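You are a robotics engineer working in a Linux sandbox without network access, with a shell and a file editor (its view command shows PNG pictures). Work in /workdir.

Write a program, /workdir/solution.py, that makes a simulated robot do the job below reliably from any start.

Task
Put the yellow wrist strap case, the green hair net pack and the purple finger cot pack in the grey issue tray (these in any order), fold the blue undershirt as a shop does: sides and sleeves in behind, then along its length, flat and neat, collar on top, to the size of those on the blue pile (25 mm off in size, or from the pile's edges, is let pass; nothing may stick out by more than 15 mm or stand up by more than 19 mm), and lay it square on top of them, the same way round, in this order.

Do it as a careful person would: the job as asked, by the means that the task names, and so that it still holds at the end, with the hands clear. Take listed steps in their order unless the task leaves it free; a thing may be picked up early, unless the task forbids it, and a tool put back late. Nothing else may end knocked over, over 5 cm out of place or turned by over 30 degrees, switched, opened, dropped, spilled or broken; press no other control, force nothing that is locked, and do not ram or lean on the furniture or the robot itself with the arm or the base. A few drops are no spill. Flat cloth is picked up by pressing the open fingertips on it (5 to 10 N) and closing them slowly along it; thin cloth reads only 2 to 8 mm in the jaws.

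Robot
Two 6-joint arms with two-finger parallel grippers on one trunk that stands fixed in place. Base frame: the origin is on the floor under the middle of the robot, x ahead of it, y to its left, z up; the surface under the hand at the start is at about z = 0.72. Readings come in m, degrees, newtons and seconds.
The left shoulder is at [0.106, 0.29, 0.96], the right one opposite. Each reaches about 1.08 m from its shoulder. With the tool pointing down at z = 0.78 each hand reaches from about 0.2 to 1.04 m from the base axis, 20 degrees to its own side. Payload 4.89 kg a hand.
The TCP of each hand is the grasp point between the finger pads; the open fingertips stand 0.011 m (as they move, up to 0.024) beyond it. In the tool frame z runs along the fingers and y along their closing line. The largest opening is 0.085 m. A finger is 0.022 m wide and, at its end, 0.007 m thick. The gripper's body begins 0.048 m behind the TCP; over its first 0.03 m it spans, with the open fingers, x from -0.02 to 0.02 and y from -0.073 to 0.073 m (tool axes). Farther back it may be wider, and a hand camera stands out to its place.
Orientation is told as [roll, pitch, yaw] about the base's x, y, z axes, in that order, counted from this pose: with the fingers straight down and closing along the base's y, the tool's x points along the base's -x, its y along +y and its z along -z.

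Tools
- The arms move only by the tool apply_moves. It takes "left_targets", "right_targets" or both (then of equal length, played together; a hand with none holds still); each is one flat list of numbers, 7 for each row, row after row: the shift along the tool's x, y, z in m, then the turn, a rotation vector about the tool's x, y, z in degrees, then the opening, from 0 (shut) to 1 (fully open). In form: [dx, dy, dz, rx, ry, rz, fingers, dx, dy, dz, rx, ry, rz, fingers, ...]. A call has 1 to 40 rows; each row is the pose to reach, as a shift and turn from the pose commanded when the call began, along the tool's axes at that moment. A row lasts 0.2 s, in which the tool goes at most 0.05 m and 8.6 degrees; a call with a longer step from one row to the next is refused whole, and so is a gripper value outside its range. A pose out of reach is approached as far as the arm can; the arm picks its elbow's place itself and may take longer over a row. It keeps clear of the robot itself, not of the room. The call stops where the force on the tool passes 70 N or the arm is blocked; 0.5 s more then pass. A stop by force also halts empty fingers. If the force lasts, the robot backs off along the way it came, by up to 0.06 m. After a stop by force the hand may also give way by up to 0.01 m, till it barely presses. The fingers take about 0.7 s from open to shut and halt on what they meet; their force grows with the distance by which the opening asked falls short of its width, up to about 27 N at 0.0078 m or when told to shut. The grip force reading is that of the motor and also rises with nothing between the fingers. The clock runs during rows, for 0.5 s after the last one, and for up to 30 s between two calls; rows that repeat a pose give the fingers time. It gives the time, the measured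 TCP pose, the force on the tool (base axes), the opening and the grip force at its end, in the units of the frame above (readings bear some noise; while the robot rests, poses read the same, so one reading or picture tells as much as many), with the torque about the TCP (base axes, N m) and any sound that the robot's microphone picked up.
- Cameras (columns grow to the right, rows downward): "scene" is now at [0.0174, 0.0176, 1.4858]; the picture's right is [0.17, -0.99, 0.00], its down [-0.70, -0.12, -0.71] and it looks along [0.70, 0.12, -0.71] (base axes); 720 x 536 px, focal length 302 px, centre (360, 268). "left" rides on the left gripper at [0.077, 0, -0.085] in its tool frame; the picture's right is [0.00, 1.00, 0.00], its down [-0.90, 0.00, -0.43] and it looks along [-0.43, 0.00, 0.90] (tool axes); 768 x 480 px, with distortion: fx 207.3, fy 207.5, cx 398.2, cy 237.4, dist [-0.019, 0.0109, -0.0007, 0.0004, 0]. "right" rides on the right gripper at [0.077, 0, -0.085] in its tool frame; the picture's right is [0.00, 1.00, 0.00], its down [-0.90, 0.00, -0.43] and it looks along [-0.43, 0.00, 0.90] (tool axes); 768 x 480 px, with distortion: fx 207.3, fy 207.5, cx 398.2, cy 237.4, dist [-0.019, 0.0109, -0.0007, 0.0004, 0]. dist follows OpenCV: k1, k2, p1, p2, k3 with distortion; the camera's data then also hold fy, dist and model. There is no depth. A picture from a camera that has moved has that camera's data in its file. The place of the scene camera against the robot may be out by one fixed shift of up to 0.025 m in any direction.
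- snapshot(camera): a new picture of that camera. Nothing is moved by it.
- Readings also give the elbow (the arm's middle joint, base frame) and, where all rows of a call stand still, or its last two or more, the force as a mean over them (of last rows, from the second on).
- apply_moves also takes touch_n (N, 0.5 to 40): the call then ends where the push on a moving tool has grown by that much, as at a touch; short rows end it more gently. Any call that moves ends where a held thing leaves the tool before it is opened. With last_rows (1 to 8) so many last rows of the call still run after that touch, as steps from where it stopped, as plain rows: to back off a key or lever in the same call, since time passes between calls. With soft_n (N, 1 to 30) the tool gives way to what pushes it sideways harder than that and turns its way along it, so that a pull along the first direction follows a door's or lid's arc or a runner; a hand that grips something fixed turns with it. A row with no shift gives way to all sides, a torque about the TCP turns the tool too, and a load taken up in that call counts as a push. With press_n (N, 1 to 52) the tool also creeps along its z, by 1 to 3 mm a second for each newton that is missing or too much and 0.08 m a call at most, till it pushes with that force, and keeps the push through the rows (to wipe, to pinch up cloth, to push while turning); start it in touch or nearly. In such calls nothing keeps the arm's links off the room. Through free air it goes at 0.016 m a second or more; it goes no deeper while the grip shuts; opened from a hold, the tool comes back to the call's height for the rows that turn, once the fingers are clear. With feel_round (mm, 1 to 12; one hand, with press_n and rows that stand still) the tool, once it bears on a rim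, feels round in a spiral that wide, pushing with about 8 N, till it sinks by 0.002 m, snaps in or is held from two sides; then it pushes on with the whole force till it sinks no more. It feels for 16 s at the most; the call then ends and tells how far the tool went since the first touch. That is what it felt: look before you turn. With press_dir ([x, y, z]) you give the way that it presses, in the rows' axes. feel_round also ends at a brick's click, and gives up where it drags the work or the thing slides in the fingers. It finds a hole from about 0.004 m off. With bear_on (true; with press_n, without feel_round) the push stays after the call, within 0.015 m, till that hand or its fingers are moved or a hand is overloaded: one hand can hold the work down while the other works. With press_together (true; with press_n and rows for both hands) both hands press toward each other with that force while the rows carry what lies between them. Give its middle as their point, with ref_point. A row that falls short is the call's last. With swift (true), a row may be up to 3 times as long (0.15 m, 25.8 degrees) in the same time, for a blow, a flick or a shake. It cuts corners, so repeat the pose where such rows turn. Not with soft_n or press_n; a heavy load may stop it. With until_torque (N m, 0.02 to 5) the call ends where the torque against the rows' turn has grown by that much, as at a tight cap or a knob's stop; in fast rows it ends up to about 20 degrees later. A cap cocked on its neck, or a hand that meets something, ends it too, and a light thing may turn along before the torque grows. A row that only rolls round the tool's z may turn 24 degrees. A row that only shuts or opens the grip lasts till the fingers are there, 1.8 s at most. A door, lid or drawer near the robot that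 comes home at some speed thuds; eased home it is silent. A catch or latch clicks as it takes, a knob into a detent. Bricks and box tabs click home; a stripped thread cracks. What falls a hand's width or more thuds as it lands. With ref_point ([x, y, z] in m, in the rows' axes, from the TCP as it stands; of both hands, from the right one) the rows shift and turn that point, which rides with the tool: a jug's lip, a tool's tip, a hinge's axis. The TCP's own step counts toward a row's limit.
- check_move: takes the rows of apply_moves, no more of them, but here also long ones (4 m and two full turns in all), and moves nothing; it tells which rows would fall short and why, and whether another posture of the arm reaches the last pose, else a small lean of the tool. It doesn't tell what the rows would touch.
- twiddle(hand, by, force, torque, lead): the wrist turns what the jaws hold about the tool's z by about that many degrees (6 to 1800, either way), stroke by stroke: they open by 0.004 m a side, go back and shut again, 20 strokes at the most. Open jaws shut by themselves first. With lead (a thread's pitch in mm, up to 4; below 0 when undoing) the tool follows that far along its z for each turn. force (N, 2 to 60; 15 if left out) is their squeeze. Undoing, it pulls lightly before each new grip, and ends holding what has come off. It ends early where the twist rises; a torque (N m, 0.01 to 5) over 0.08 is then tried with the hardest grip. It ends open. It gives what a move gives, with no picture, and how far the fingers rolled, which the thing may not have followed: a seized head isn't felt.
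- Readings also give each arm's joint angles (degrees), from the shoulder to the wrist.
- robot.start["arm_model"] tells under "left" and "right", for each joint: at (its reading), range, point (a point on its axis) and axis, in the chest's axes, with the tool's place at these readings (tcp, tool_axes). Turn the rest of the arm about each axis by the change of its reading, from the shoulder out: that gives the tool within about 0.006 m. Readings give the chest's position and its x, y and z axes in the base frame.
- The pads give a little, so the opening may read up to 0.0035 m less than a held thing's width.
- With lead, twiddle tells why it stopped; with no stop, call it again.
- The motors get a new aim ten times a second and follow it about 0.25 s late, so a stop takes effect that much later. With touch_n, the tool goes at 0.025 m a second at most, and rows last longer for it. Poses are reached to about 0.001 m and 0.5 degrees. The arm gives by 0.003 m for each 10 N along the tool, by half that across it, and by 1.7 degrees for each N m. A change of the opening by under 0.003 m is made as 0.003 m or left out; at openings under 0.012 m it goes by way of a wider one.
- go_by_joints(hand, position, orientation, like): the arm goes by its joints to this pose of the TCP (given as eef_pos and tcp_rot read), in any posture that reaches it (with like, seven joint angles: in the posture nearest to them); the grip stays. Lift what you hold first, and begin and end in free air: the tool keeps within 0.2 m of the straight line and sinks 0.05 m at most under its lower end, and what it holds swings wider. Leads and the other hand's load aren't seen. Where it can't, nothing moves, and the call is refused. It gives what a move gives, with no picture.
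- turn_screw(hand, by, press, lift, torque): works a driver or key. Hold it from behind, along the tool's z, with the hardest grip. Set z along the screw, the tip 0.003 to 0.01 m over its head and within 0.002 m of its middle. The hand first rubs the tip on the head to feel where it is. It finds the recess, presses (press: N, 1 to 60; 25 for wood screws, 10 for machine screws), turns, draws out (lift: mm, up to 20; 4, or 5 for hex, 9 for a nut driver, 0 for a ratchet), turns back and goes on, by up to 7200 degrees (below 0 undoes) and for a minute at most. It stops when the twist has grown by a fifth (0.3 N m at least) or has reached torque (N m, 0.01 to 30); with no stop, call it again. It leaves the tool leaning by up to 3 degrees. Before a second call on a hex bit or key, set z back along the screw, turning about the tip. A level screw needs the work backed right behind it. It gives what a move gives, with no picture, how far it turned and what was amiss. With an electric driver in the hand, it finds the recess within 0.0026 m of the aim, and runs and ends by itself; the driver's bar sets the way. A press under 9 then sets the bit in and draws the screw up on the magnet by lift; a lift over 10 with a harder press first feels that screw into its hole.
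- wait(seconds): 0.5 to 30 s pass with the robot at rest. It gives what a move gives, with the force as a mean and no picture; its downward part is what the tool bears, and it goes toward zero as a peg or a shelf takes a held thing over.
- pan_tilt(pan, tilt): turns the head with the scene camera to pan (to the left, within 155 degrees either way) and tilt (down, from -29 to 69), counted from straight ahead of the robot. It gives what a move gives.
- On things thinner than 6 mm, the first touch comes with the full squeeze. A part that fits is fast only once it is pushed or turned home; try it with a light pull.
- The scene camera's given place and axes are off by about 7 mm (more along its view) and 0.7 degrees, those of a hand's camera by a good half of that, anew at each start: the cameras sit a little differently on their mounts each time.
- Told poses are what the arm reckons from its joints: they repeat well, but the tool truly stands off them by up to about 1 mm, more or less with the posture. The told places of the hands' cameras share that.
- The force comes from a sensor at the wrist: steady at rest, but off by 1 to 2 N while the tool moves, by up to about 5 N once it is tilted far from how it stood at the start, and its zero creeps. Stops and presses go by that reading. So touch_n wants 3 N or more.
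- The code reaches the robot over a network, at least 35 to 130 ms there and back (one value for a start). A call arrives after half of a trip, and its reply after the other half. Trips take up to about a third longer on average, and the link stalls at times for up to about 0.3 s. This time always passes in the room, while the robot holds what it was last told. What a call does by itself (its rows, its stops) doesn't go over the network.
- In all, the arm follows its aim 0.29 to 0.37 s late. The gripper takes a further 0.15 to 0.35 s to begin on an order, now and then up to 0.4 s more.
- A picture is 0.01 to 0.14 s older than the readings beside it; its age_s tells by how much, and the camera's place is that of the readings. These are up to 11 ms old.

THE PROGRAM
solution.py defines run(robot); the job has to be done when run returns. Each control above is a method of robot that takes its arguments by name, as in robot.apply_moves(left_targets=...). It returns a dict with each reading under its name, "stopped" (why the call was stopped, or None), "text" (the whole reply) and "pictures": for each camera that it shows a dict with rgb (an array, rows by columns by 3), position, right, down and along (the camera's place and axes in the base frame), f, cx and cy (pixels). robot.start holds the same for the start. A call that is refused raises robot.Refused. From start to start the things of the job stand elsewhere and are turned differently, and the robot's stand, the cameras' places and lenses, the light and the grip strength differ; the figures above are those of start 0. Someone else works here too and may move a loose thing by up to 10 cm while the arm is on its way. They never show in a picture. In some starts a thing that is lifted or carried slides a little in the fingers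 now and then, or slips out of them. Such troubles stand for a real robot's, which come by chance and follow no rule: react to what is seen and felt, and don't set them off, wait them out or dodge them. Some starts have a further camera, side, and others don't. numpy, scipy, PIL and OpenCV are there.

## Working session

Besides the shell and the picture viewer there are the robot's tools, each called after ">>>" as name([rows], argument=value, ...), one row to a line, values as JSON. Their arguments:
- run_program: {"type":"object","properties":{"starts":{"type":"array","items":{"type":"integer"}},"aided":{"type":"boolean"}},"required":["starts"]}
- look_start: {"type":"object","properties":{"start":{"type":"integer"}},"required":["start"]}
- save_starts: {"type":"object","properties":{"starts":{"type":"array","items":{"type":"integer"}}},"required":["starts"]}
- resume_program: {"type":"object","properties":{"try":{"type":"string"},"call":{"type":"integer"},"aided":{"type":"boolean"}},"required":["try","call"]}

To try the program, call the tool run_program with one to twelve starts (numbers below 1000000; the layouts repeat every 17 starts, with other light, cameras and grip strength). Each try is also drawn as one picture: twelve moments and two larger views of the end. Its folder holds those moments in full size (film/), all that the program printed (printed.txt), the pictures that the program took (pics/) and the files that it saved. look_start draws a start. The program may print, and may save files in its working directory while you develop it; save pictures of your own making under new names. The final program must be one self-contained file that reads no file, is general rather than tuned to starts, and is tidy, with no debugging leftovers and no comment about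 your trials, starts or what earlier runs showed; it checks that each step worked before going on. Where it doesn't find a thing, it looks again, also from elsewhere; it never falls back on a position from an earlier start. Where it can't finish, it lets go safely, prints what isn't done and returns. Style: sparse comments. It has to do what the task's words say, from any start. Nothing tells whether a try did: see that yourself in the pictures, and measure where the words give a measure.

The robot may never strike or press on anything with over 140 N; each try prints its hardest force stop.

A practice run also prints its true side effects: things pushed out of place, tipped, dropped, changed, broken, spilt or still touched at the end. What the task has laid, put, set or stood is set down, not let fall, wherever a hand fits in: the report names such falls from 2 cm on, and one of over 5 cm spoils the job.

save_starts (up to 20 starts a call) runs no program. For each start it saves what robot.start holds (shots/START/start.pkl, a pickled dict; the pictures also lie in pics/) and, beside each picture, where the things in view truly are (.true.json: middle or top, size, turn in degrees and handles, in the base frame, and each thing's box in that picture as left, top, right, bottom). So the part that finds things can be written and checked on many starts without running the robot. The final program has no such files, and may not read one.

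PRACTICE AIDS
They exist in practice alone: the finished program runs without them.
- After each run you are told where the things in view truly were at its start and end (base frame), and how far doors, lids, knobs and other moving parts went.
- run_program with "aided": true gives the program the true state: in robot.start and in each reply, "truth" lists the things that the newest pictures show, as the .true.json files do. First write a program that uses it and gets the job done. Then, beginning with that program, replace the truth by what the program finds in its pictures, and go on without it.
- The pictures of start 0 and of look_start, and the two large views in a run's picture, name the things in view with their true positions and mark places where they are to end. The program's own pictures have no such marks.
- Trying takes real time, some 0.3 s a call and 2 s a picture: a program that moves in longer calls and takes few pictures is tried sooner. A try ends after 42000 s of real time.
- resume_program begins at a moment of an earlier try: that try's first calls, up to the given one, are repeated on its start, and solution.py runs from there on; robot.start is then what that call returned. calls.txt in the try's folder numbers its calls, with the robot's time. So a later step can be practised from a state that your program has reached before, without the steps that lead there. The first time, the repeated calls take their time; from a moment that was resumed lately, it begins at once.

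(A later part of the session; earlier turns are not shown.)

View /workdir/v/b.png

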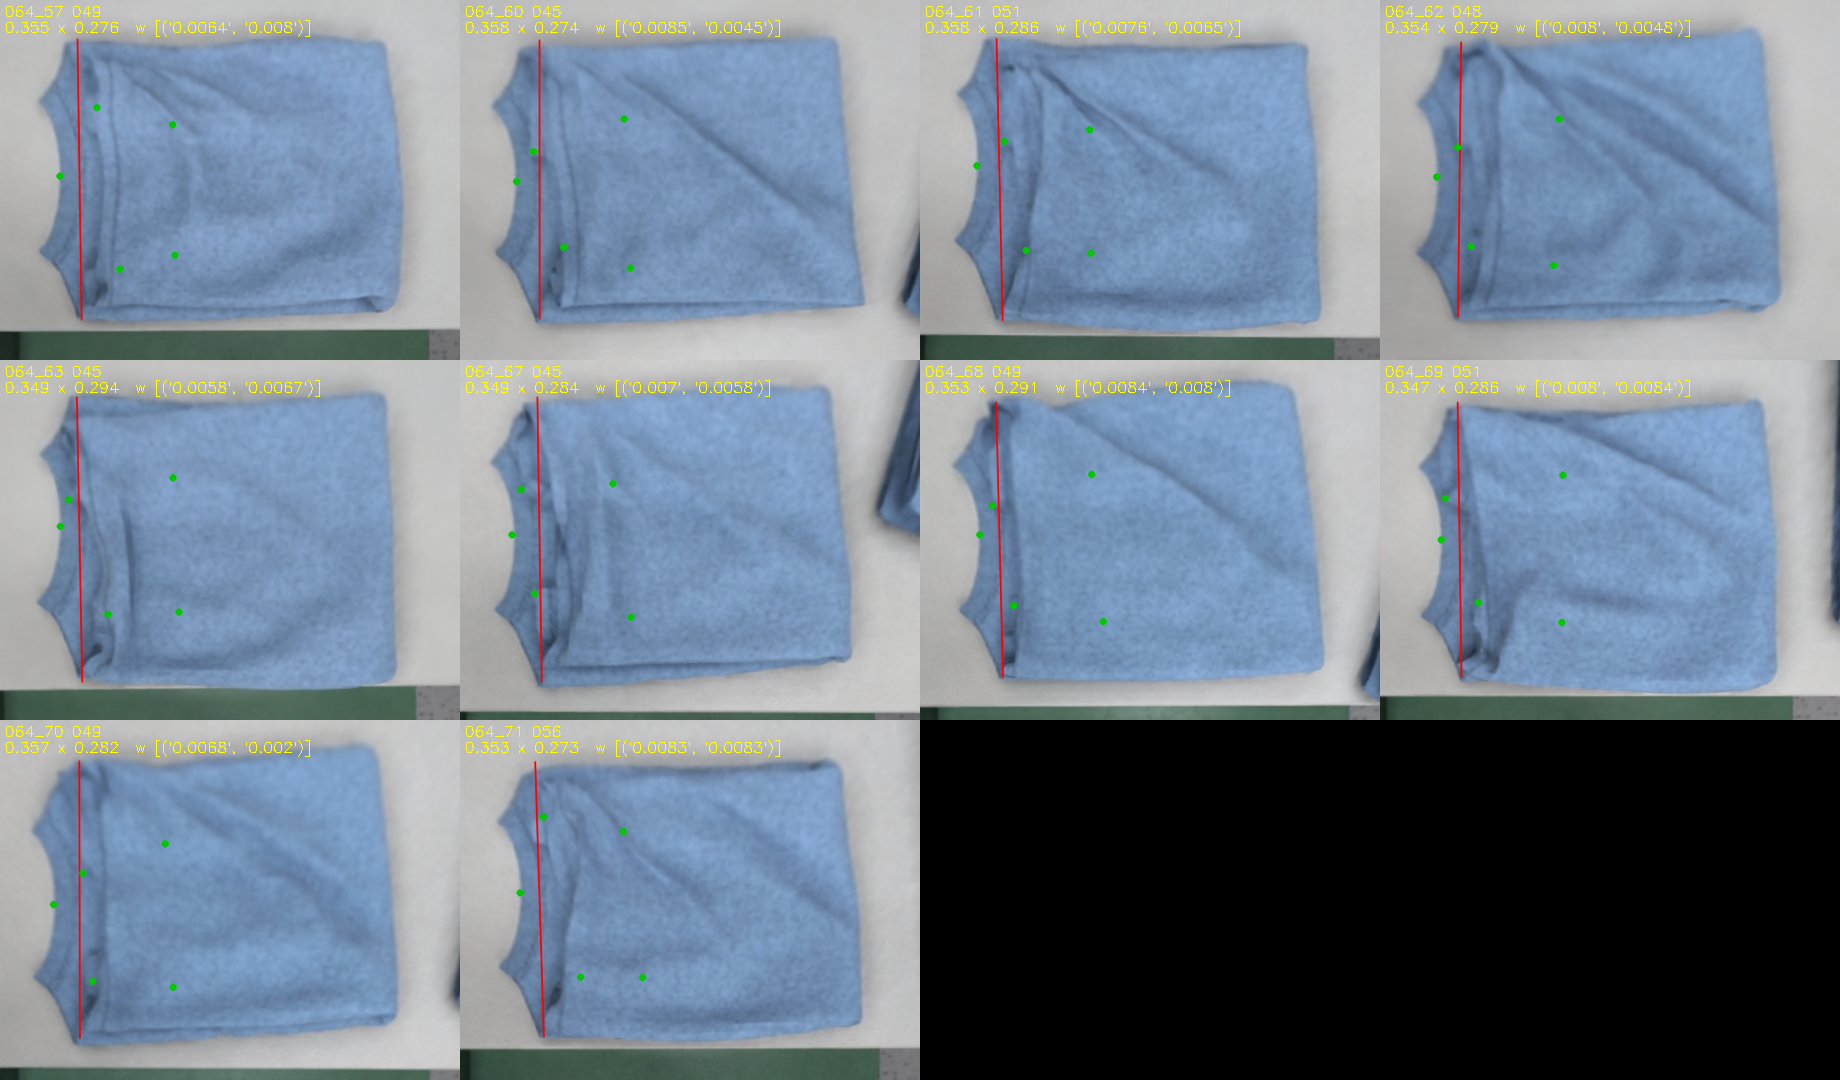

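```bash
cd /workdir && ls && wc -l parts/*.py && cat mk.sh && cat dev/m0.py dev/m1.py dev/m2.py && cat parts/dbg.py
```

```text
__pycache__
dev
mk.sh
old
parts
parts_bak_049
parts_bak_056
parts_bak_057
parts_bak_061
parts_bak_063
pics
runs
shots
solution.py
start0
v
  323 parts/a_core.py
  382 parts/b_see.py
  345 parts/d_bench.py
   65 parts/dbg.py
  243 parts/e_cloth.py
  391 parts/f_shirt.py
   54 parts/g_run.py
 1803 total
(cat parts/?_*.py parts/dbg.py; python dev/states.py; for n in "$@"; do cat dev/$n.py; done) > solution.py; python -m py_compile solution.py
STAGES=['trail','take_diagonal','take_neck','fold_far_side','fold_near_side','fold_length','lay_on_pile','smooth']
def chain(robot,first,last='smooth',arg=None):
    s=Shirt(begin(robot))
    for n in STAGES[STAGES.index(first):STAGES.index(last)+1]: arg=getattr(s,n)(*([] if arg is None else [arg]))
    return s
def _stage(n,f):
    def g(s,*a):
        s.arms.play(); _log('STAGE',n,'t',s.arms.reading['time_s'],a[0].round(4).tolist() if n=='lay_on_pile' else None); return f(s,*a)
    return g
for _n in STAGES+['take_off_pile']: setattr(Shirt,_n,_stage(_n,getattr(Shirt,_n)))
_fal=Shirt.fold_and_lay
def _spyfal(s): _log('STATE',s.bench.robot.state()); return _fal(s)
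Shirt.fold_and_lay=_spyfal
def _tinit(s,*a): _log('TROUBLE',type(s).__name__,*a,*[f'{q.name}:{q.lineno}' for q in _tb.extract_stack()[-5:-1]])
Trouble.__init__=_tinit
ROUNDS=2
_smooth=Shirt.smooth
def _nosmooth(s):
    try: _smooth(s)
    except Trouble: pass
Shirt.smooth=_nosmooth
@logged
def run(robot):
    r=Spy(robot); j=Job(r); r.bench=j.bench; j.do()
def PEEK(s): s.arms.play(); s.bench.look('scene')
@logged
def run(robot):
    t=round(robot.start['time_s'])
    if t==241:
        s=chain(robot,'lay_on_pile','lay_on_pile',np.array([[0.0493, 0.1548], [0.3225, 0.1359]])); s.survey()
        for k in (1,-1): s.stroke((0.02,0.04*k),(0.17,0.1*k))
        s.survey()
        for k in (1,-1): s.stroke((-0.05,0.01*k),(-0.08,0.125*k))
        s.push_pile_home(); s.survey()
RUNS={'049_34':[240.6],'049_37':[225.6]}


import time as _time, pickle as _pickle, traceback as _tb
def _log(*a): print(*a, file=open('log.txt', 'a'))
STRICT = True
class Spy:
    def __init__(s, robot):
        s.r = robot; s.start = robot.start; s.t0 = _time.time(); s.n = 0; s.shirt = None; s.things = {}; s.bench = None; s.Refused = robot.Refused; s.k = 0
        s.note(robot.start); print('wall', _time.strftime('%H:%M:%S'))
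    def note(s, r):
        for t in r.get('truth') or []:
            s.things[t['name']] = t
            if t['name'] == 'blue undershirt': s.shirt = t
    def keys(s): return s.bench.arms.local(s.shirt['own_corners'] + [s.shirt['neck']])
    def state(s):
        b = s.bench; a = b.arms; bx = lambda q: q and [*map(float, q.xy), float(q.yaw), float(q.length), float(q.width), float(q.height)]
        return dict(origin=a.origin.tolist(), frame=a.frame.tolist(), left_end=b.left_end and float(b.left_end), tray=bx(b.tray), pile=bx(b.pile), shift={h: np.array(v).tolist() for h, v in b.mount.items()})
    def __getattr__(s, name):
        def call(**kw):
            l = getattr(s.r, name)(**kw); s.note(l); a = s.bench.arms; s.n += name != 'snapshot'
            head = f"#{s.n} [{_time.time()-s.t0:.0f}s t={l.get('time_s')}]"
            if name == 'snapshot':
                s.k += 1; p = dict(l['pictures'][kw['camera']]); cv2.imwrite(f'v{s.k:03d}.png', np.array(p.pop('rgb'))[..., ::-1])
                _pickle.dump(dict(pic=p, name=kw['camera'], reading={k: v for k, v in a.reading.items() if k != 'pictures'}, truth=l.get('truth'), **s.state()), open(f'v{s.k:03d}.pkl', 'wb'))
                t = [t for t in l.get('truth') or [] if t['name'] == 'blue undershirt']
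                _log(f'  snap v{s.k:03d}', kw['camera'], *([np.round(s.keys(), 3).tolist(), 'top', t[0]['top_z']] if t else []), *['P%.3f,%.3f,%d' % (*a.local(q['centre'])[:2], q['yaw']) for q in l.get('truth') or [] if q['name'].startswith('folded')])
            else:
                hs = [h for h in HANDS if h + '_targets' in kw]
                _log(head, name if name != 'apply_moves' else len(kw[hs[0] + '_targets']) // 7, *[f'{k}={v}' for k, v in kw.items() if 'targets' not in k and k not in ('swift', 'press_dir')],
                      *[f"|{h[0]} {np.round(a.local(l[h+'_eef_pos']),3).tolist()} F{np.round(l[h+'_wrist_force'] @ a.frame, 1).tolist()} w{l[h+'_gripper_width']}".replace(', ', ',') for h in hs], ('STOP ' + l['stopped'][10:70]) if l['stopped'] else '')
            if STRICT and l.get('stopped') and 'touch_n' not in kw and 'held thing' not in l['stopped']: raise RuntimeError(l['stopped'] + str([l[h + k] for h in HANDS for k in ('_joint angles', '_eef_pos', '_tcp_rot')]))
            return l
        return call
def restore(b, robot, d):
    b.robot, b.arms = robot, Arms(robot); a = b.arms; a.set_frame(np.array(d['origin']), np.array(d['frame'])); b.left_end = d['left_end']; a.walls = np.array([-1.412, 0.012]) + d['left_end'] if d['left_end'] else a.walls
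    b.mount = {h: list(np.array(v).reshape(-1, 3)) for h, v in d['shift'].items()}; b.tray, b.pile = [d[k] and Box(*d[k]) for k in ('tray', 'pile')]
    for h in HANDS:
        if a.width(h) < 0.02 and a.reading[h + '_finger_force'] > 2: a.sent[h].width = 0.0
    return b
def begin(robot, state=None):
    if robot.start['time_s'] > 1: state = STATES[min(STATES, key=lambda t: abs(t - robot.start['time_s']))]
    r = Spy(robot); r.bench = restore(Bench.__new__(Bench), r, state) if state else Bench(r); return r.bench
def logged(f):
    def run(robot):
        try: f(robot)
        except Exception: _log('FAIL', *[f'{q.name}:{q.lineno}' for q in _tb.extract_tb(__import__('sys').exc_info()[2])], _tb.format_exc().splitlines()[-1])
    return run
_play = Arms.play
def _spyplay(s, **kw):
    q = {h: list(s.queue[h]) or [s.sent[h]] for h in HANDS}
    try: return _play(s, **kw)
    except Trouble:
        n = max(map(len, q.values())); P = [{h: q[h][min(i, len(q[h]) - 1)] for h in HANDS} for i in range(n)]; G = [s.gap(p) for p in P]; i = int(np.argmin(G))
        _log('gaps', np.round(G, 2).tolist(), *[(h, np.round(p.p, 3), np.round(p.axes[:, 2], 2), s.links(h, p.p, p.axes) is not None, round(s.roll(h, p))) for h, p in P[i].items()]); raise
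Arms.play = _spyplay
_slide = Packs.slide
def _spyslide(s, *a):
    v = _slide(s, *a); _log('slide', v.round(4)); return v
Packs.slide = _spyslide
_survey = Shirt.survey
def _spysurvey(s):
    try: return _survey(s)
    finally: _log('SURVEY', s.bench.robot.k)
Shirt.survey = _spysurvey
def PEEK(s): pass
```

```bash
cd /workdir && cat parts/a_core.py
```

```text
import contextlib
import functools
import itertools
import math

import cv2
import numpy as np
from scipy import ndimage, optimize
from scipy.spatial import cKDTree
from scipy.spatial.distance import cdist
from scipy.spatial.transform import Rotation

HANDS = ("left", "right")
SIDE = {"left": 1, "right": -1}
OTHER = {"left": "right", "right": "left"}
UP = np.array([0.0, 0.0, 1.0])
SPAN = np.array([-1.0, 1.0])
TOOL_DOWN = np.diag([-1.0, 1.0, -1.0])
CUBE = np.array([[x, y, z] for z in (1, -1) for x, y in ((-1, 1), (-1, -1), (1, -1), (1, 1))], float)
JAW = 0.085
TABLE_HEIGHT, TABLE_WIDTH, WALL_GAP = 0.72, 1.4, 0.012
UPPER_ARM, FOREARM, WRIST_OFFSET, WRIST_LINK, TOOL_LINK = 0.425, 0.392, 0.134, 0.1, 0.242


class Trouble(Exception):
    """A step did not work."""


class Missed(Trouble):
    """A grip found no cloth, so the shirt still lies as it did."""


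# ---------------------------------------------------------------- geometry

def norm(v):
    return float(np.linalg.norm(v))


def unit(v):
    return np.asarray(v, float) / max(norm(v), 1e-9)


def heading(v):
    return math.degrees(math.atan2(v[1], v[0]))


def direction(degrees):
    return np.array([math.cos(math.radians(degrees)), math.sin(math.radians(degrees))])


def across(v):
    return np.array([-v[1], v[0]])


def wrap(angle, period=360.0):
    return (angle + period / 2) % period - period / 2


def at(xy, z):
    return np.array([xy[0], xy[1], z], float)


def turn(axis, degrees):
    return Rotation.from_rotvec(unit(axis) * degrees, degrees=True).as_matrix()


def tool(yaw=0.0, lean=0.0):
    """Fingers down, then tipped by `lean` toward the heading `yaw`; the jaws close across it."""
    return turn(UP, yaw) @ turn([0, 1, 0], -lean) @ TOOL_DOWN


def tip_drop(axes, width):
    """How far the lowest point of the fingers lies under the TCP."""
    reach = 0.0245 - 0.057 + math.sqrt(0.057 ** 2 - (width / 2 - 0.005) ** 2)
    return reach * -axes[2, 2] + 0.011 * abs(axes[2, 0]) + width / 2 * abs(axes[2, 1])


# ---------------------------------------------------------------- arms

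class Pose:
    def __init__(self, p, axes, width):
        self.p, self.axes, self.width = np.array(p, float), axes, width

    def but(self, p=None, axes=None, width=None, by=0.0):
        return Pose(np.add(self.p if p is None else p, by),
                    self.axes if axes is None else axes,
                    self.width if width is None else width)

    def yaw(self):
        x, y, _ = self.axes.T
        return heading([y[1] - x[0], -y[0] - x[1]])

    def turn_to(self, other):
        return Rotation.from_matrix(self.axes.T @ other.axes).as_rotvec(degrees=True)

    def spin_to(self, other):
        """The tipping of the fingers (about x and y) and then the roll about them that lead to the other pose."""
        z = self.axes.T @ other.axes[:, 2]
        tipping = unit(np.cross(UP, z)) * heading([z[2], norm(z[:2])])
        return tipping + UP * heading(other.axes[:, 0] @ self.axes @ turn(tipping, norm(tipping)))

    def toward(self, other, f, spin):
        return Pose(self.p + (other.p - self.p) * f,
                    self.axes @ turn(at(spin, 0), norm(spin[:2]) * f) @ turn(UP, spin[2] * f),
                    self.width + (other.width - self.width) * f)

    def solids(self, slack=0.0):
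        """The gripper as boxes, each given by its corners."""
        half, tip = self.width / 2, tip_drop(TOOL_DOWN, self.width)
        parts = (([0, half + 0.005, tip - 0.019], [0.0125, 0.007, 0.021]),
                 ([0, half + 0.011, tip - 0.027], [0.011, 0.008, 0.02]),
                 ([0, half + 0.018, tip - 0.056], [0.018, 0.017, 0.019]),
                 ([0, half * 0.7 + 0.022, tip - 0.08], [0.02, 0.03, 0.016]),
                 ([0, 0.015, -0.08], [0.034, 0.025, 0.012]))
        return [self.p + (np.multiply(middle, [1, side, 1]) + CUBE * np.add(size, slack)) @ self.axes.T
                for side in (1, -1) for middle, size in parts]


class Arms:
    """Queues rows for both hands, in the table's frame: x from its front edge, z from its top."""

    def __init__(self, robot):
        self.robot = robot
        self.reading = robot.start
        self.walls, self.obstacles = SPAN * math.inf, []
        self.clear()
        self.set_frame(UP * TABLE_HEIGHT, np.eye(3))

    def clear(self):
        self.queue = {h: [] for h in HANDS}

    def set_frame(self, origin, frame):
        self.origin, self.frame = origin, frame
        chest = np.array(self.reading["chest position"])
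        self.base = {h: self.local(chest + [0.06, 0.42 * SIDE[h], 0.0]) for h in HANDS}
        self.sent = {h: self.measured(h) for h in HANDS}

    def local(self, point):
        return (np.asarray(point) - self.origin) @ self.frame

    def measured(self, hand):
        axes = Rotation.from_euler("xyz", self.reading[hand + "_tcp_rot"], degrees=True).as_matrix()
        return Pose(self.local(self.reading[hand + "_eef_pos"]), self.frame.T @ axes @ TOOL_DOWN,
                    min(self.width(hand), JAW))

    def width(self, hand):
        return self.reading[hand + "_gripper_width"]

    def squeezes(self, hand):
        return self.reading[hand + "_finger_force"] > 4 and self.width(hand) > self.pose(hand).width + 0.0003

    def force(self, hand):
        return self.reading[hand + "_wrist_force"] @ self.frame

    def pose(self, hand):
        return self.queue[hand][-1] if self.queue[hand] else self.sent[hand]

    def bearing(self, hand, xy):
        """Heading of the arm's plane when the hand stands over xy."""
        v = np.asarray(xy)[:2] - self.base[hand][:2]
        return heading(v) + SIDE[hand] * math.degrees(math.asin(min(1.0, WRIST_OFFSET / norm(v))))

    def links(self, hand, p, axes, slack=1.0):
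        """The arm's joints from the shoulder to the TCP, or None if the pose is out of reach."""
        base, side, z = self.base[hand], SIDE[hand], axes[:, 2]
        wrist = p - TOOL_LINK * z
        if norm((wrist - base)[:2]) < 0.2:
            return None
        out = at(direction(self.bearing(hand, wrist)), 0)
        pitch = at(across(out), 0)
        if abs(z @ pitch) > 0.94:
            return None
        link = unit(np.cross(z, pitch))
        knuckle = wrist - WRIST_LINK * link
        r, h = (knuckle - base) @ out, knuckle[2] - base[2]
        cos = (r * r + h * h - UPPER_ARM ** 2 - FOREARM ** 2) / (2 * UPPER_ARM * FOREARM)
        if not -0.88 - 0.03 * slack < cos < 0.975 + 0.024 * slack:
            return None
        bend = math.acos(cos)
        lift = math.atan2(r, h) - math.atan2(FOREARM * math.sin(bend), UPPER_ARM + FOREARM * cos)
        nod = math.degrees(lift + bend + math.atan2(link[2], link @ out))
        if not (-1.6 < lift < 1.9 and -60 < nod < 268 + 6 * slack and axes[:, 0] @ link < 0.985):
            return None
        elbow = base + UPPER_ARM * (out * math.sin(lift) + UP * math.cos(lift))
        inward = -side * WRIST_OFFSET * pitch
        return np.array([base, base + inward, elbow + inward, elbow, knuckle - inward, knuckle, wrist, p])

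    def roll(self, hand, pose):
        z = pose.axes[:, 2]
        link = np.cross(z, at(direction(self.bearing(hand, pose.p - TOOL_LINK * z) + 90), 0))
        return heading([-pose.axes[:, 0] @ link, pose.axes[:, 1] @ link])

    def reaches(self, hand, pose):
        if self.links(hand, pose.p, pose.axes, 0.0) is None:
            return False
        balls = self.balls(hand, pose)
        return self.wall_gap(balls) > 0.016 and (balls[:80, 2] - balls[:80, 3]).min() > 0

    def overlap(self, pose, steepness=10.0):
        """How far the gripper would have to rise to clear the obstacles, whose sides count as slopes."""
        points = np.vstack(pose.solids())
        return max([(box.height - steepness * (box.outside(points) - 0.015).clip(0) - points[:, 2]).max()
                    for box in self.obstacles] + [-1.0])

    def wall_gap(self, balls):
        return ((self.walls - balls[:, 1:2]) * SPAN - balls[:, 3:]).min()

    def balls(self, hand, pose):
        """The arm as a chain of balls (x, y, z, radius), or None if the pose is out of reach."""
        links = self.links(hand, pose.p, pose.axes)
        if links is None:
            return None
        base, shoulder, upper, elbow, fore, knuckle, wrist, _ = links
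        beyond = lambda a, b: a + 0.028 * unit(a - b)
        on_tool = lambda *v: pose.p + pose.axes @ v
        half = 0.035 + pose.width / 5
        starts, ends, radii = map(np.array, zip(
            (base, beyond(shoulder, base), 0.06), (shoulder, upper, 0.058), (beyond(upper, elbow), elbow, 0.06),
            (elbow, fore, 0.042), (beyond(fore, knuckle), knuckle, 0.042), (beyond(knuckle, wrist), wrist, 0.042),
            (on_tool(0, 0, -0.27), on_tool(0, 0, -0.1), 0.042),
            (on_tool(0.04, 0, -0.12), on_tool(0.08, 0, -0.095), 0.022),
            (on_tool(0, -half, -0.075), on_tool(0, half, -0.075), 0.024),
            (on_tool(0, 0, -0.05), on_tool(0, 0, 0.01), 0.015)))
        return np.c_[np.linspace(starts, ends, 10, axis=1).reshape(-1, 3), np.repeat(radii, 10)]

    def gap(self, poses, walls=True):
        """Free space between the arms and to the walls; negative also if a pose is out of reach."""
        a, b = (self.balls(h, poses[h]) for h in HANDS)
        if a is None or b is None:
            return -1.0
        between = (cdist(a[:, :3], b[:, :3]) - a[:, 3:] - b[:, 3]).min()
        return min(between, self.wall_gap(a), self.wall_gap(b)) if walls else between

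    def go(self, goals, speed=0.5, rows=1):
        """Queues straight moves that begin and end together."""
        if len(goals) > 1:
            self.level()
        spins = {}
        for hand, goal in goals.items():
            start = self.pose(hand)
            spins[hand] = start.spin_to(goal)
            if abs(self.roll(hand, goal) - self.roll(hand, start) - spins[hand][2]) > 180:
                spins[hand][2] -= math.copysign(360, spins[hand][2])
            rows = max(rows, math.ceil(norm(goal.p - start.p) / (0.2 * speed)),
                       math.ceil(norm(spins[hand]) / (8.4 if speed < 0.25 else 20)))
        for hand, goal in goals.items():
            start = self.pose(hand)
            self.queue[hand] += [start.toward(goal, (i + 1) / rows, spins[hand]) for i in range(rows)]

    def move(self, hand, p=None, axes=None, width=None, by=0.0, speed=0.5, rows=1):
        self.go({hand: self.pose(hand).but(p, axes, width, by)}, speed, rows)

    def clearance(self):
        """The least gap between the arms over the queued rows."""
        return min((self.gap({h: (self.queue[h][row:] + [self.pose(h)])[0] for h in HANDS})
                    for row in range(max(map(len, self.queue.values())))), default=1.0)

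    def travel(self, goals, speed=0.6):
        """Queues a way through free air on which the arms keep apart."""
        self.level()
        before, best = self.queue, (-math.inf, None)
        singly = [{h: goal} for h, goal in goals.items()]
        upright = {}
        for hand, goal in goals.items():
            middle = (self.pose(hand).p + goal.p) / 2
            out = (middle - self.base[hand])[:2]
            middle = at(self.base[hand][:2] + unit(out) * np.clip(norm(out), 0.5, 0.75), max(middle[2], 0.2))
            upright[hand] = Pose(middle, tool(self.bearing(hand, middle)), goal.width)
        for way in ([goals], singly, singly[::-1], [upright, goals], [upright] + singly, [upright] + singly[::-1]):
            self.queue = {h: list(rows) for h, rows in before.items()}
            for leg in way:
                self.go(leg, speed)
                self.level()
            best = max(best, (self.clearance(), self.queue), key=lambda b: b[0])
            if best[0] > min(0.03, self.gap(self.sent), self.gap({h: self.pose(h) for h in HANDS})) - 0.002:
                break
        self.queue = best[1]

    def settle(self, goals):
        """Runs what is queued and comes to rest in these poses."""
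        for _ in range(2):
            self.travel(goals)
            self.level(1)
            if not self.play():
                return
        raise Trouble("a move was stopped")

    def level(self, extra=0):
        count = max(map(len, self.queue.values())) + extra
        for hand in HANDS:
            self.queue[hand] += [self.pose(hand)] * (count - len(self.queue[hand]))

    def play(self, **options):
        """Runs the queued rows; gives the reason if they were stopped."""
        hands = [h for h in HANDS if self.queue[h]]
        self.level()
        clearance, queue = self.clearance(), self.queue
        self.clear()
        if clearance < min(0.006, self.gap(self.sent) - 0.002):
            raise Trouble("a move is out of reach or brings the arms too close together")
        for first in range(0, len(queue["left"]), 40):
            call, swift = dict(options), False
            for hand in hands:
                start, poses = self.sent[hand], queue[hand][first:first + 40]
                call[hand + "_targets"] = [
                    float(x) for q in poses
                    for x in (*(start.axes.T @ (q.p - start.p)), *start.turn_to(q), np.clip(q.width / JAW, 0, 1))]
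                swift |= any(norm(b.p - a.p) > 0.0495 or norm(a.turn_to(b)) > 8.5
                             for a, b in zip([start] + poses, poses))
            if swift:
                call["swift"] = True
            self.reading = self.robot.apply_moves(**call)
            stopped = self.reading["stopped"]
            for hand in hands:
                aim, real = queue[hand][first:first + 40][-1], self.measured(hand)
                if norm(aim.turn_to(real)) > 4:
                    aim = real.but(width=aim.width)
                elif stopped or "press_n" in options or norm(aim.p - real.p) > 0.02:
                    aim = aim.but(real.p)
                self.sent[hand] = aim
            if stopped:
                return stopped
        return None
```

```bash
cd /workdir && cat parts/b_see.py
```

```text
# ---------------------------------------------------------------- pictures

# Ranges of ln(B/R) and of ln(G/sqrt(RB)) after white balance.
HUES = {
    "blue": ((0.25, 1.3), (-0.16, 0.2)),
    "yellow": ((-9.0, -0.55), (0.05, 9.0)),
    "green": ((-0.4, 9.0), (0.24, 9.0)),
    "purple": ((0.0, 9.0), (-9.0, -0.22)),
}
PACKS = ("yellow", "green", "purple")
PACK_HEIGHT, TRAY_HEIGHT, TRAY_FLOOR = 0.028, 0.035, 0.004
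TOP_SEAM = 0.33
BALL = np.vstack([CUBE / 3 ** 0.5, np.eye(3), -np.eye(3)]) * 1.2


def disc(radius):
    return cv2.getStructuringElement(cv2.MORPH_ELLIPSE, (2 * radius + 1,) * 2)


def grown(mask, radius):
    return cv2.dilate(mask.astype(np.uint8), disc(radius)) > 0


def opened(mask, radius):
    return cv2.morphologyEx(mask.astype(np.uint8), cv2.MORPH_OPEN, disc(radius)) > 0


def blobs(mask, least):
    """The connected parts of at least that many pixels, the largest first."""
    count, labels, stats, _ = cv2.connectedComponentsWithStats(mask.astype(np.uint8))
    order = sorted(range(1, count), key=lambda i: -stats[i, cv2.CC_STAT_AREA])
    return [labels == i for i in order if stats[i, cv2.CC_STAT_AREA] >= least]


def border(mask):
    contours, _ = cv2.findContours(mask.astype(np.uint8), cv2.RETR_EXTERNAL, cv2.CHAIN_APPROX_NONE)
    return max(contours, key=cv2.contourArea)[:, 0]


def hull(points):
    return points[cv2.convexHull(points.astype(np.float32), returnPoints=False)[:, 0]]


def outside(polygon, points):
    """How far the points lie outside a convex, counter-clockwise polygon."""
    sides = np.roll(polygon, -1, axis=0) - polygon
    normals = sides[:, ::-1] * [1, -1] / np.linalg.norm(sides, axis=1, keepdims=True).clip(1e-9)
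    return (points @ normals.T - (polygon * normals).sum(axis=1)).max(axis=-1)


class Box:
    """Stands on the table; its length runs along the heading `yaw`."""

    def __init__(self, x, y, yaw, length, width, height):
        self.xy, self.yaw, self.length, self.width, self.height = np.array([x, y]), yaw, length, width, height

    @classmethod
    def around(cls, points, height):
        (x, y), (a, b), yaw = cv2.minAreaRect((points * 1000).astype(np.float32))
        return cls(x / 1000, y / 1000, wrap(yaw + 90 * (b > a), 180), max(a, b) / 1000, min(a, b) / 1000, height)

    def placed(self, xy, yaw):
        return Box(*xy, yaw, self.length, self.width, self.height)

    def point(self, along, aside):
        return self.xy + along * direction(self.yaw) + aside * direction(self.yaw + 90)

    def corners(self):
        return np.array([self.point(a * self.length / 2, b * self.width / 2) for a, b, _ in CUBE[:4]])

    def outside(self, points):
        return outside(self.corners(), np.asarray(points)[..., :2])

    def shadow(self, eye):
        """What the box hides of the table from that eye."""
        foot = self.corners()
        return hull(np.vstack([foot, eye[:2] + (foot - eye[:2]) * eye[2] / (eye[2] - self.height)]))


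class Camera:
    """A picture and the place it was taken from; `shift` and `spin`, in the camera's axes, correct that place."""

    def __init__(self, arms, name, picture, shift=np.zeros(3), spin=np.zeros(3)):
        self.arms, self.name, self.picture = arms, name, picture
        self.rgb = cv2.GaussianBlur(np.float32(picture["rgb"]), (0, 0), 0.6) + 2
        self.axes = np.array([picture[k] for k in ("right", "down", "along")]) @ arms.frame
        self.eye = arms.local(picture["position"]) + shift @ self.axes
        self.axes = Rotation.from_rotvec(spin).as_matrix().T @ self.axes

    def project(self, points):
        c = self.picture
        q = (points - np.float32(self.eye)) @ np.float32(self.axes.T)
        x, y = (np.clip(q[..., i] / q[..., 2].clip(0.003), -6, 6) for i in (0, 1))
        k1, k2, p1, p2, k3 = [0.0] * 5 if c.get("dist") is None else c["dist"]
        r = np.minimum(x * x + y * y, 6)
        x, y = x * k + 2 * p1 * x * y + p2 * (r + 2 * x * x), y * k + 2 * p2 * x * y + p1 * (r + 2 * y * y)
        return np.stack([c["f"] * x + c["cx"], (c.get("fy") or c["f"]) * y + c["cy"]], -1).astype(np.float32)

    def mount_error(self):
        """The shift that makes the outline of the hand's own open fingertips fit its picture."""
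        pose = self.arms.measured(self.name)
        half, tip = pose.width / 2, tip_drop(TOOL_DOWN, pose.width)
        pad = np.array([[0.011, half + 0.007, tip], [0.011, half, tip], [-0.011, half, tip],
                        [-0.011, half, tip - 0.035]])
        rim = np.linspace(pad[:-1], pad[1:], 8, axis=1)[:, 1:-1]
        rim = pose.p + np.vstack([rim, rim * [1, -1, 1]]) @ pose.axes.T
        sides = self.project(rim[:, -1]) - self.project(rim[:, 0])
        normals = np.array([across(unit(v)) * (1 if i < 3 else -1) for i, v in enumerate(sides)])
        slope = np.dstack(np.gradient(cv2.GaussianBlur(np.sqrt(self.rgb.max(axis=2)), (0, 0), 1.2))[::-1])
        best = np.zeros(3)
        for step in (0.0015, 0.0003):
            shifts = best + np.mgrid[-7:8, -7:8, -7:8].reshape(3, -1).T * step
            pixels = self.project(rim.reshape(-1, 3) - (shifts @ self.axes)[:, None])
            rise = cv2.remap(slope, pixels, None, cv2.INTER_LINEAR) * np.repeat(normals, rim.shape[1], axis=0)
            best = shifts[rise.sum(axis=(1, 2)).argmax()]
        return best

    def robot_mask(self):
        mask = np.zeros(self.rgb.shape[:2], np.uint8)
        solids = []
        for hand in HANDS:
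            pose = self.arms.measured(hand)
            slack = 0.0 if hand == self.name else 0.008 if self.name in HANDS else 0.03
            solids += pose.solids(slack)
            balls = self.arms.balls(hand, pose)
            for ball in [] if balls is None else balls[:60 if hand == self.name else 90]:
                solids.append(ball[:3] + BALL * (ball[3] + slack))
        for solid in solids:
            if (solid.mean(axis=0) - self.eye) @ self.axes[2] > 0.01:
                cv2.fillConvexPoly(mask, hull(self.project(solid)).astype(np.int32), 1)
        return mask


class View:
    """A picture, redrawn as a map of the table, or of the plane at the height `floor`."""

    def __init__(self, camera, x=(-0.1, 0.76), y=(-1.0, 0.8), step=0.002, floor=0.0):
        self.camera, self.eye, self.step = camera, camera.eye - floor * UP, step
        self.corner = np.array([x[0], y[0]])
        self.grid = np.stack(np.meshgrid(np.arange(*x, step), np.arange(*y, step)), -1).astype(np.float32)
        pixels = camera.project(np.insert(self.grid, 2, floor, axis=2))
        self.seen = cv2.remap(1 - camera.robot_mask(), pixels, None, cv2.INTER_NEAREST) > 0
        rgb = cv2.remap(camera.rgb, pixels, None, cv2.INTER_LINEAR, borderMode=cv2.BORDER_REPLICATE)
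        bright = rgb[::4, ::4][self.seen[::4, ::4]]
        if len(bright) < 100:
            raise Trouble(f"the {camera.name} camera does not see the table")
        bright = bright[bright.min(axis=1) >= np.percentile(bright.min(axis=1), 65)]
        self.rgb = rgb / np.median(bright, axis=0)
        red, green, blue = cv2.split(np.log(cv2.GaussianBlur(self.rgb, (0, 0), 0.7)))
        self.cool, self.verdant = blue - red, green - (red + blue) / 2
        self.light = self.rgb.mean(axis=2)

    def mask(self, colour):
        (a, b), (c, d) = HUES[colour]
        return self.seen & (a < self.cool) & (self.cool < b) & (c < self.verdant) & (self.verdant < d) & (self.light > 0.1)

    def sample(self, image, points):
        cells = (np.asarray(points) - self.corner) / self.step
        return ndimage.map_coordinates(np.float32(image), np.moveaxis(cells[..., ::-1], -1, 0), order=1)

    def behind(self, xy, height):
        """Where on the map a point at that height shows."""
        return self.eye[:2] + (xy - self.eye[:2]) / (1 - height / self.eye[2])

    def before(self, xy, height):
        return self.eye[:2] + (xy - self.eye[:2]) * (1 - height / self.eye[2])

    def outline(self, mask):
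        """The mask's border on the table, and where it is a true edge of the thing."""
        cells = border(mask)
        return self.corner + cells * self.step, ~grown(~self.seen, 2)[cells[:, 1], cells[:, 0]]

    def covered_by(self, box, margin):
        return outside(box.shadow(self.eye), self.grid) < margin

    def fit_box(self, mask, height):
        """The box whose outline the mask shows, and the misfit."""
        solid = cv2.fillConvexPoly(np.zeros(mask.shape, np.uint8), hull(np.argwhere(mask)[:, ::-1]), 1)
        points, true = self.outline((solid > 0) & self.seen)
        if true.mean() < 0.85:
            return None, math.inf
        guess = Box.around(self.before(points, height / 2), height)

        def misfit(values):
            return outside(Box(*values, height).shadow(self.eye), points[true][::2]) + self.step / 2

        fit = min((optimize.least_squares(misfit, start, loss="soft_l1", f_scale=0.002,
                                          x_scale=[1, 1, 1000, 1, 1], max_nfev=30)
                   for start in ([*guess.xy, guess.yaw + spin, guess.length, guess.width]
                                 for spin in (0, 45, 90, -45))), key=lambda fit: fit.cost)
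        return Box.around(Box(*fit.x, height).corners(), height), float(np.abs(fit.fun).mean())

    def sharpen(self, box, image, reach):
        """Moves each side of the box's top to where the image rises most steeply outward."""
        offsets, fits = np.arange(-reach, reach, 0.0005), []
        for yaw in box.yaw + np.arange(-5, 5.1, 0.5):
            strength, ends = 0.0, []
            for k, (size, span) in enumerate([(box.length, box.width), (box.width, box.length)] * 2):
                normal = direction(yaw + 90 * k)
                side = box.xy + np.linspace(-0.4, 0.4, 25)[:, None] * span * across(normal)
                points = self.behind(side + (size / 2 + offsets)[:, None, None] * normal, box.height)
                rise = ndimage.gaussian_filter1d(self.sample(image, points), 2, axis=0, order=1)
                rise = (rise * (self.sample(self.seen, points).min(axis=0) > 0.5)).mean(axis=1) - 1e-6 * np.abs(offsets)
                strength += rise.max()
                ends.append(size / 2 + offsets[rise.argmax()])
            xy = box.xy + (direction(yaw) * (ends[0] - ends[2]) + direction(yaw + 90) * (ends[1] - ends[3])) / 2
            fits.append((strength, Box(*xy, yaw, ends[0] + ends[2], ends[1] + ends[3], box.height)))
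        return max(fits, key=lambda fit: fit[0])[1]


def find_edge(view, headings):
    """A table's edge: its strength, the heading of its inward normal and its offset along that."""
    things = grown(opened(view.mask("blue"), 2), 8)
    level = cv2.GaussianBlur(np.where(view.seen & ~things, view.rgb.min(axis=2), np.nan), (0, 0), 1.2)
    slope = np.nan_to_num(np.stack(np.gradient(level)[::-1], -1))
    strong = np.linalg.norm(slope, axis=2) > 0.006
    points, slope = view.grid[strong], slope[strong]
    best = (0.0, None, None)
    for angle in headings:
        depth, rise = points @ direction(angle), slope @ direction(angle)
        votes = ndimage.gaussian_filter1d(np.histogram(depth, 2000, (-1, 1), weights=rise)[0], 3)
        best = max(best, (votes.max(), angle, votes.argmax() / 1000 - 0.9995), key=lambda b: b[0])
    return best


def find_pack(view, colour):
    mask = view.mask(colour) & (view.grid[..., 0] > (0.007 if colour == "green" else -0.05))
    for blob in blobs(grown(mask, 2), 0.0008 / view.step ** 2)[:3]:
        box, misfit = view.fit_box(blob & mask, PACK_HEIGHT)
        if misfit < 0.004 and 0.055 < box.length < 0.11 and 0.018 < box.width < 0.068:
            return box
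    return None


def find_tray(view):
    table = cv2.medianBlur(np.uint8(np.where(view.seen & (view.grid[..., 0] > 0), view.light, 1).clip(0, 2) * 120), 151)
    dark = view.seen & (view.light * 120 < 0.6 * table) & (view.grid[..., 0] > 0.01)
    for colour in HUES:
        dark &= ~grown(opened(view.mask(colour), 2), 8 if colour == "blue" else 2) & ~view.mask(colour)
    dark = opened(dark, 1)
    for blob in blobs(grown(dark, 3), 1500)[:5]:
        box, misfit = view.fit_box(blob & dark, TRAY_HEIGHT)
        if misfit < 0.006 and 0.17 < box.length < 0.26 and 0.11 < box.width < 0.18:
            return view.sharpen(box, np.log(np.minimum(view.rgb.max(axis=2), 0.85)), 0.02)
    return None


def find_pile(view, height, near=None):
    """The pile's top shirt, headed toward its collar."""
    blue = view.mask("blue") & (not near or view.covered_by(near, 0.03))
    fits = [view.fit_box(grown(blob, 4) & blue, height) for blob in blobs(opened(ndimage.binary_fill_holes(blue), 8), 10000)]
    box, misfit = min(fits + [(None, math.inf)], key=lambda fit: fit[1])
    if misfit > 0.004:
        return None
    rough = np.abs(ndimage.gaussian_laplace(view.light, 1.5))
    patch = np.mgrid[0.012:0.06:0.002, -0.06:0.06:0.002].reshape(2, -1).T
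    ends = np.array([[box.point(end * (box.length / 2 - a), b) for a, b in patch] for end in (1, -1)])
    marks = view.sample(rough, view.behind(ends, height)).mean(axis=1)
    box.yaw = wrap(box.yaw + 180 * marks.argmax())
    return box


class Outline:
    """The outline of the shirt on the table, clockwise."""

    def __init__(self, view, pile):
        parts = blobs(opened(view.mask("blue"), 1) & ~view.covered_by(pile, 0.014), 0.015 / view.step ** 2)
        if not parts:
            raise Trouble("the shirt is not to be seen")
        self.view, self.mask = view, ndimage.binary_fill_holes(parts[0])
        points, true = view.outline(self.mask)
        self.points = view.before(ndimage.gaussian_filter1d(points, 1, axis=0, mode="wrap"), 0.004)[true]
        if len(self.points) < 100:
            raise Trouble("the shirt is hidden")

    def extreme(self, angle):
        return self.points[(self.points @ direction(angle)).argmax()]

    def inward(self, point, radius=0.05):
        """The heading from a point of the outline into the cloth."""
        near = self.mask & (np.linalg.norm(self.view.grid - point, axis=2) < radius)
        return heading(self.view.grid[near].mean(axis=0) - point)

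    def edge(self, point, angle):
        """Where the outline is last crossed on the way from a point along a heading."""
        way, offsets = direction(angle), self.points - point
        ahead = offsets[np.abs(offsets @ across(way)) < 0.005] @ way
        if not len(ahead):
            raise Trouble("an edge of the shirt is not to be seen")
        return point + ahead.max() * way

    def inside(self, point, inward, depth):
        """The place that deep inside the edge which runs by the point."""
        return self.edge(point + 0.05 * inward, heading(-inward)) + depth * inward

    def shoulders(self):
        """The near and far corner beside the collar, once both sides are folded in."""
        top = self.extreme(90)[1]
        x = self.points[self.points[:, 1] > top - 0.1, 0].mean()
        sides = np.array([self.edge(np.array([x, top - 0.08]), angle) for angle in (180, 0)])
        end = np.array([self.edge(point, 90) for point in np.linspace(*sides, 24)[2:-2]])
        return np.c_[sides[:, 0], np.polyval(np.polyfit(*end.T, 1), sides[:, 0]) - 0.016]

    def onward(self, angle):
        """The outline from its corner toward that heading on, and how far it has got from there."""
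        points = np.roll(self.points, -(self.points @ direction(angle)).argmax(), axis=0)
        return points, np.maximum.accumulate(np.linalg.norm(points - points[0], axis=1))

    def is_hem(self, angle):
        """Whether a long straight edge begins at the corner toward that heading."""
        points, reach = self.onward(angle)
        edge = points[reach < 0.42] - points[0]
        return reach[-1] > 0.42 and np.abs(edge @ across(unit(edge[-1]))).max() < 0.016

    def sleeve(self, angle):
        """The tip of the sleeve that points along the heading, and the end of its top seam at the neck."""
        points, reach = self.onward(angle)
        options = [i for i in np.flatnonzero(np.abs(reach - TOP_SEAM + 0.02) < 0.065) if i < len(points) - 12]
        if not options:
            raise Trouble("no sleeve lies spread out")
        neck = max(options, key=lambda i: (points[i] - points[i - 12]) @ across(unit(points[i + 12] - points[i - 12])))
        bulge = (points[:neck] - points[0]) @ across(unit(points[neck] - points[0]))
        if bulge.min() < -0.02 or bulge.max() > 0.05:
            raise Trouble("no sleeve lies spread out")
        return points[0], points[neck]

    def shows_front(self):
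        """Whether the deep arc of the collar's front begins where the near sleeve's top seam ends."""
        arc = self.sleeve(165)[1] + [0.07, 0.0] + [direction(angle) * [0.088, 0.098] for angle in range(212, 250, 2)]
        shifts = np.mgrid[-4:5, -4:5].reshape(2, -1).T * 0.002
        lines = ndimage.gaussian_laplace(np.log(self.view.light), 1.5)
        return self.view.sample(lines, arc + shifts[:, None]).mean(axis=1).max() > 0.008


class Relief:
    """Heights over the pile's top, from pictures taken side by side; the cells run along and across the pile."""

    STEP = 0.00125

    def __init__(self, cameras, pile):
        self.cells = np.moveaxis(np.mgrid[-0.23:0.23:self.STEP, -0.19:0.19:self.STEP], 0, -1)
        xy = np.float32(pile.point(self.cells[..., :1], self.cells[..., 1:]))
        blur = lambda image, sigma: cv2.GaussianBlur(image, (0, 0), sigma)
        layers = [np.dstack([np.log(np.float32(c.picture["rgb"]).mean(axis=2) + 2), 1 - c.robot_mask()]) for c in cameras]

        def likeness(height):
            grains = []
            for camera, layer in zip(cameras, layers):
                pixels = camera.project(np.insert(xy, 2, pile.height + height, axis=2))
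                grey, seen = cv2.split(cv2.remap(layer, pixels, None, cv2.INTER_CUBIC))
                grain = (blur(grey, 0.8) - blur(grey, 3)) * (blur(seen, 3) > 0.99)
                grains.append(grain / np.sqrt(blur(grain ** 2, 3) + 1e-6))
            return blur(sum(a * b for a, b in itertools.combinations(grains, 2)), 5)

        heights = np.arange(-0.03, 0.08, 0.002)
        scores = ndimage.gaussian_filter1d(np.array([likeness(h) for h in heights]), 0.7, axis=0)
        self.height = heights[cv2.medianBlur(np.uint8(scores.argmax(axis=0)), 13)]
        self.cloth = (scores.max(axis=0) > 0.5) & (self.height > 0.005)
        for view in (View(camera, *(pile.xy[:, None] + 0.4 * SPAN)) for camera in cameras):
            self.cloth &= view.sample(view.mask("blue") | ~view.seen, view.behind(xy, pile.height + self.height[..., None])) > 0.5
        parts = blobs(opened(self.cloth, 4), 0.03 / self.STEP ** 2)
        if not parts:
            raise Trouble("the shirt is not to be seen on the pile")
        self.cloth = parts[0]
        grey = cv2.remap(layers[1][..., 0], cameras[1].project(np.dstack([xy, pile.height + self.height])), None, cv2.INTER_LINEAR)
        chest = (np.abs(self.cells - [-0.02, 0]) < [0.06, 0.08]).all(axis=2)
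        self.printed = (cv2.morphologyEx(blur(grey, 1), cv2.MORPH_BLACKHAT, disc(12))[chest] > 0.2).mean() > 0.025

    def lumps(self, limit):
        """The places that stand higher than that, the highest first."""
        height, found = self.height * ~grown(~self.cloth, 4), []
        while height.max() > limit:
            found.append(self.cells[np.unravel_index(cv2.blur(height, (3, 3)).argmax(), height.shape)])
            height[np.linalg.norm(self.cells - found[-1], axis=2) < 0.045] = 0
        return found

    def bounds(self, part=True):
        """The cloth's least and greatest place along and across the pile."""
        return np.percentile(self.cells[self.cloth & part], (0.3, 99.7), axis=0)
```

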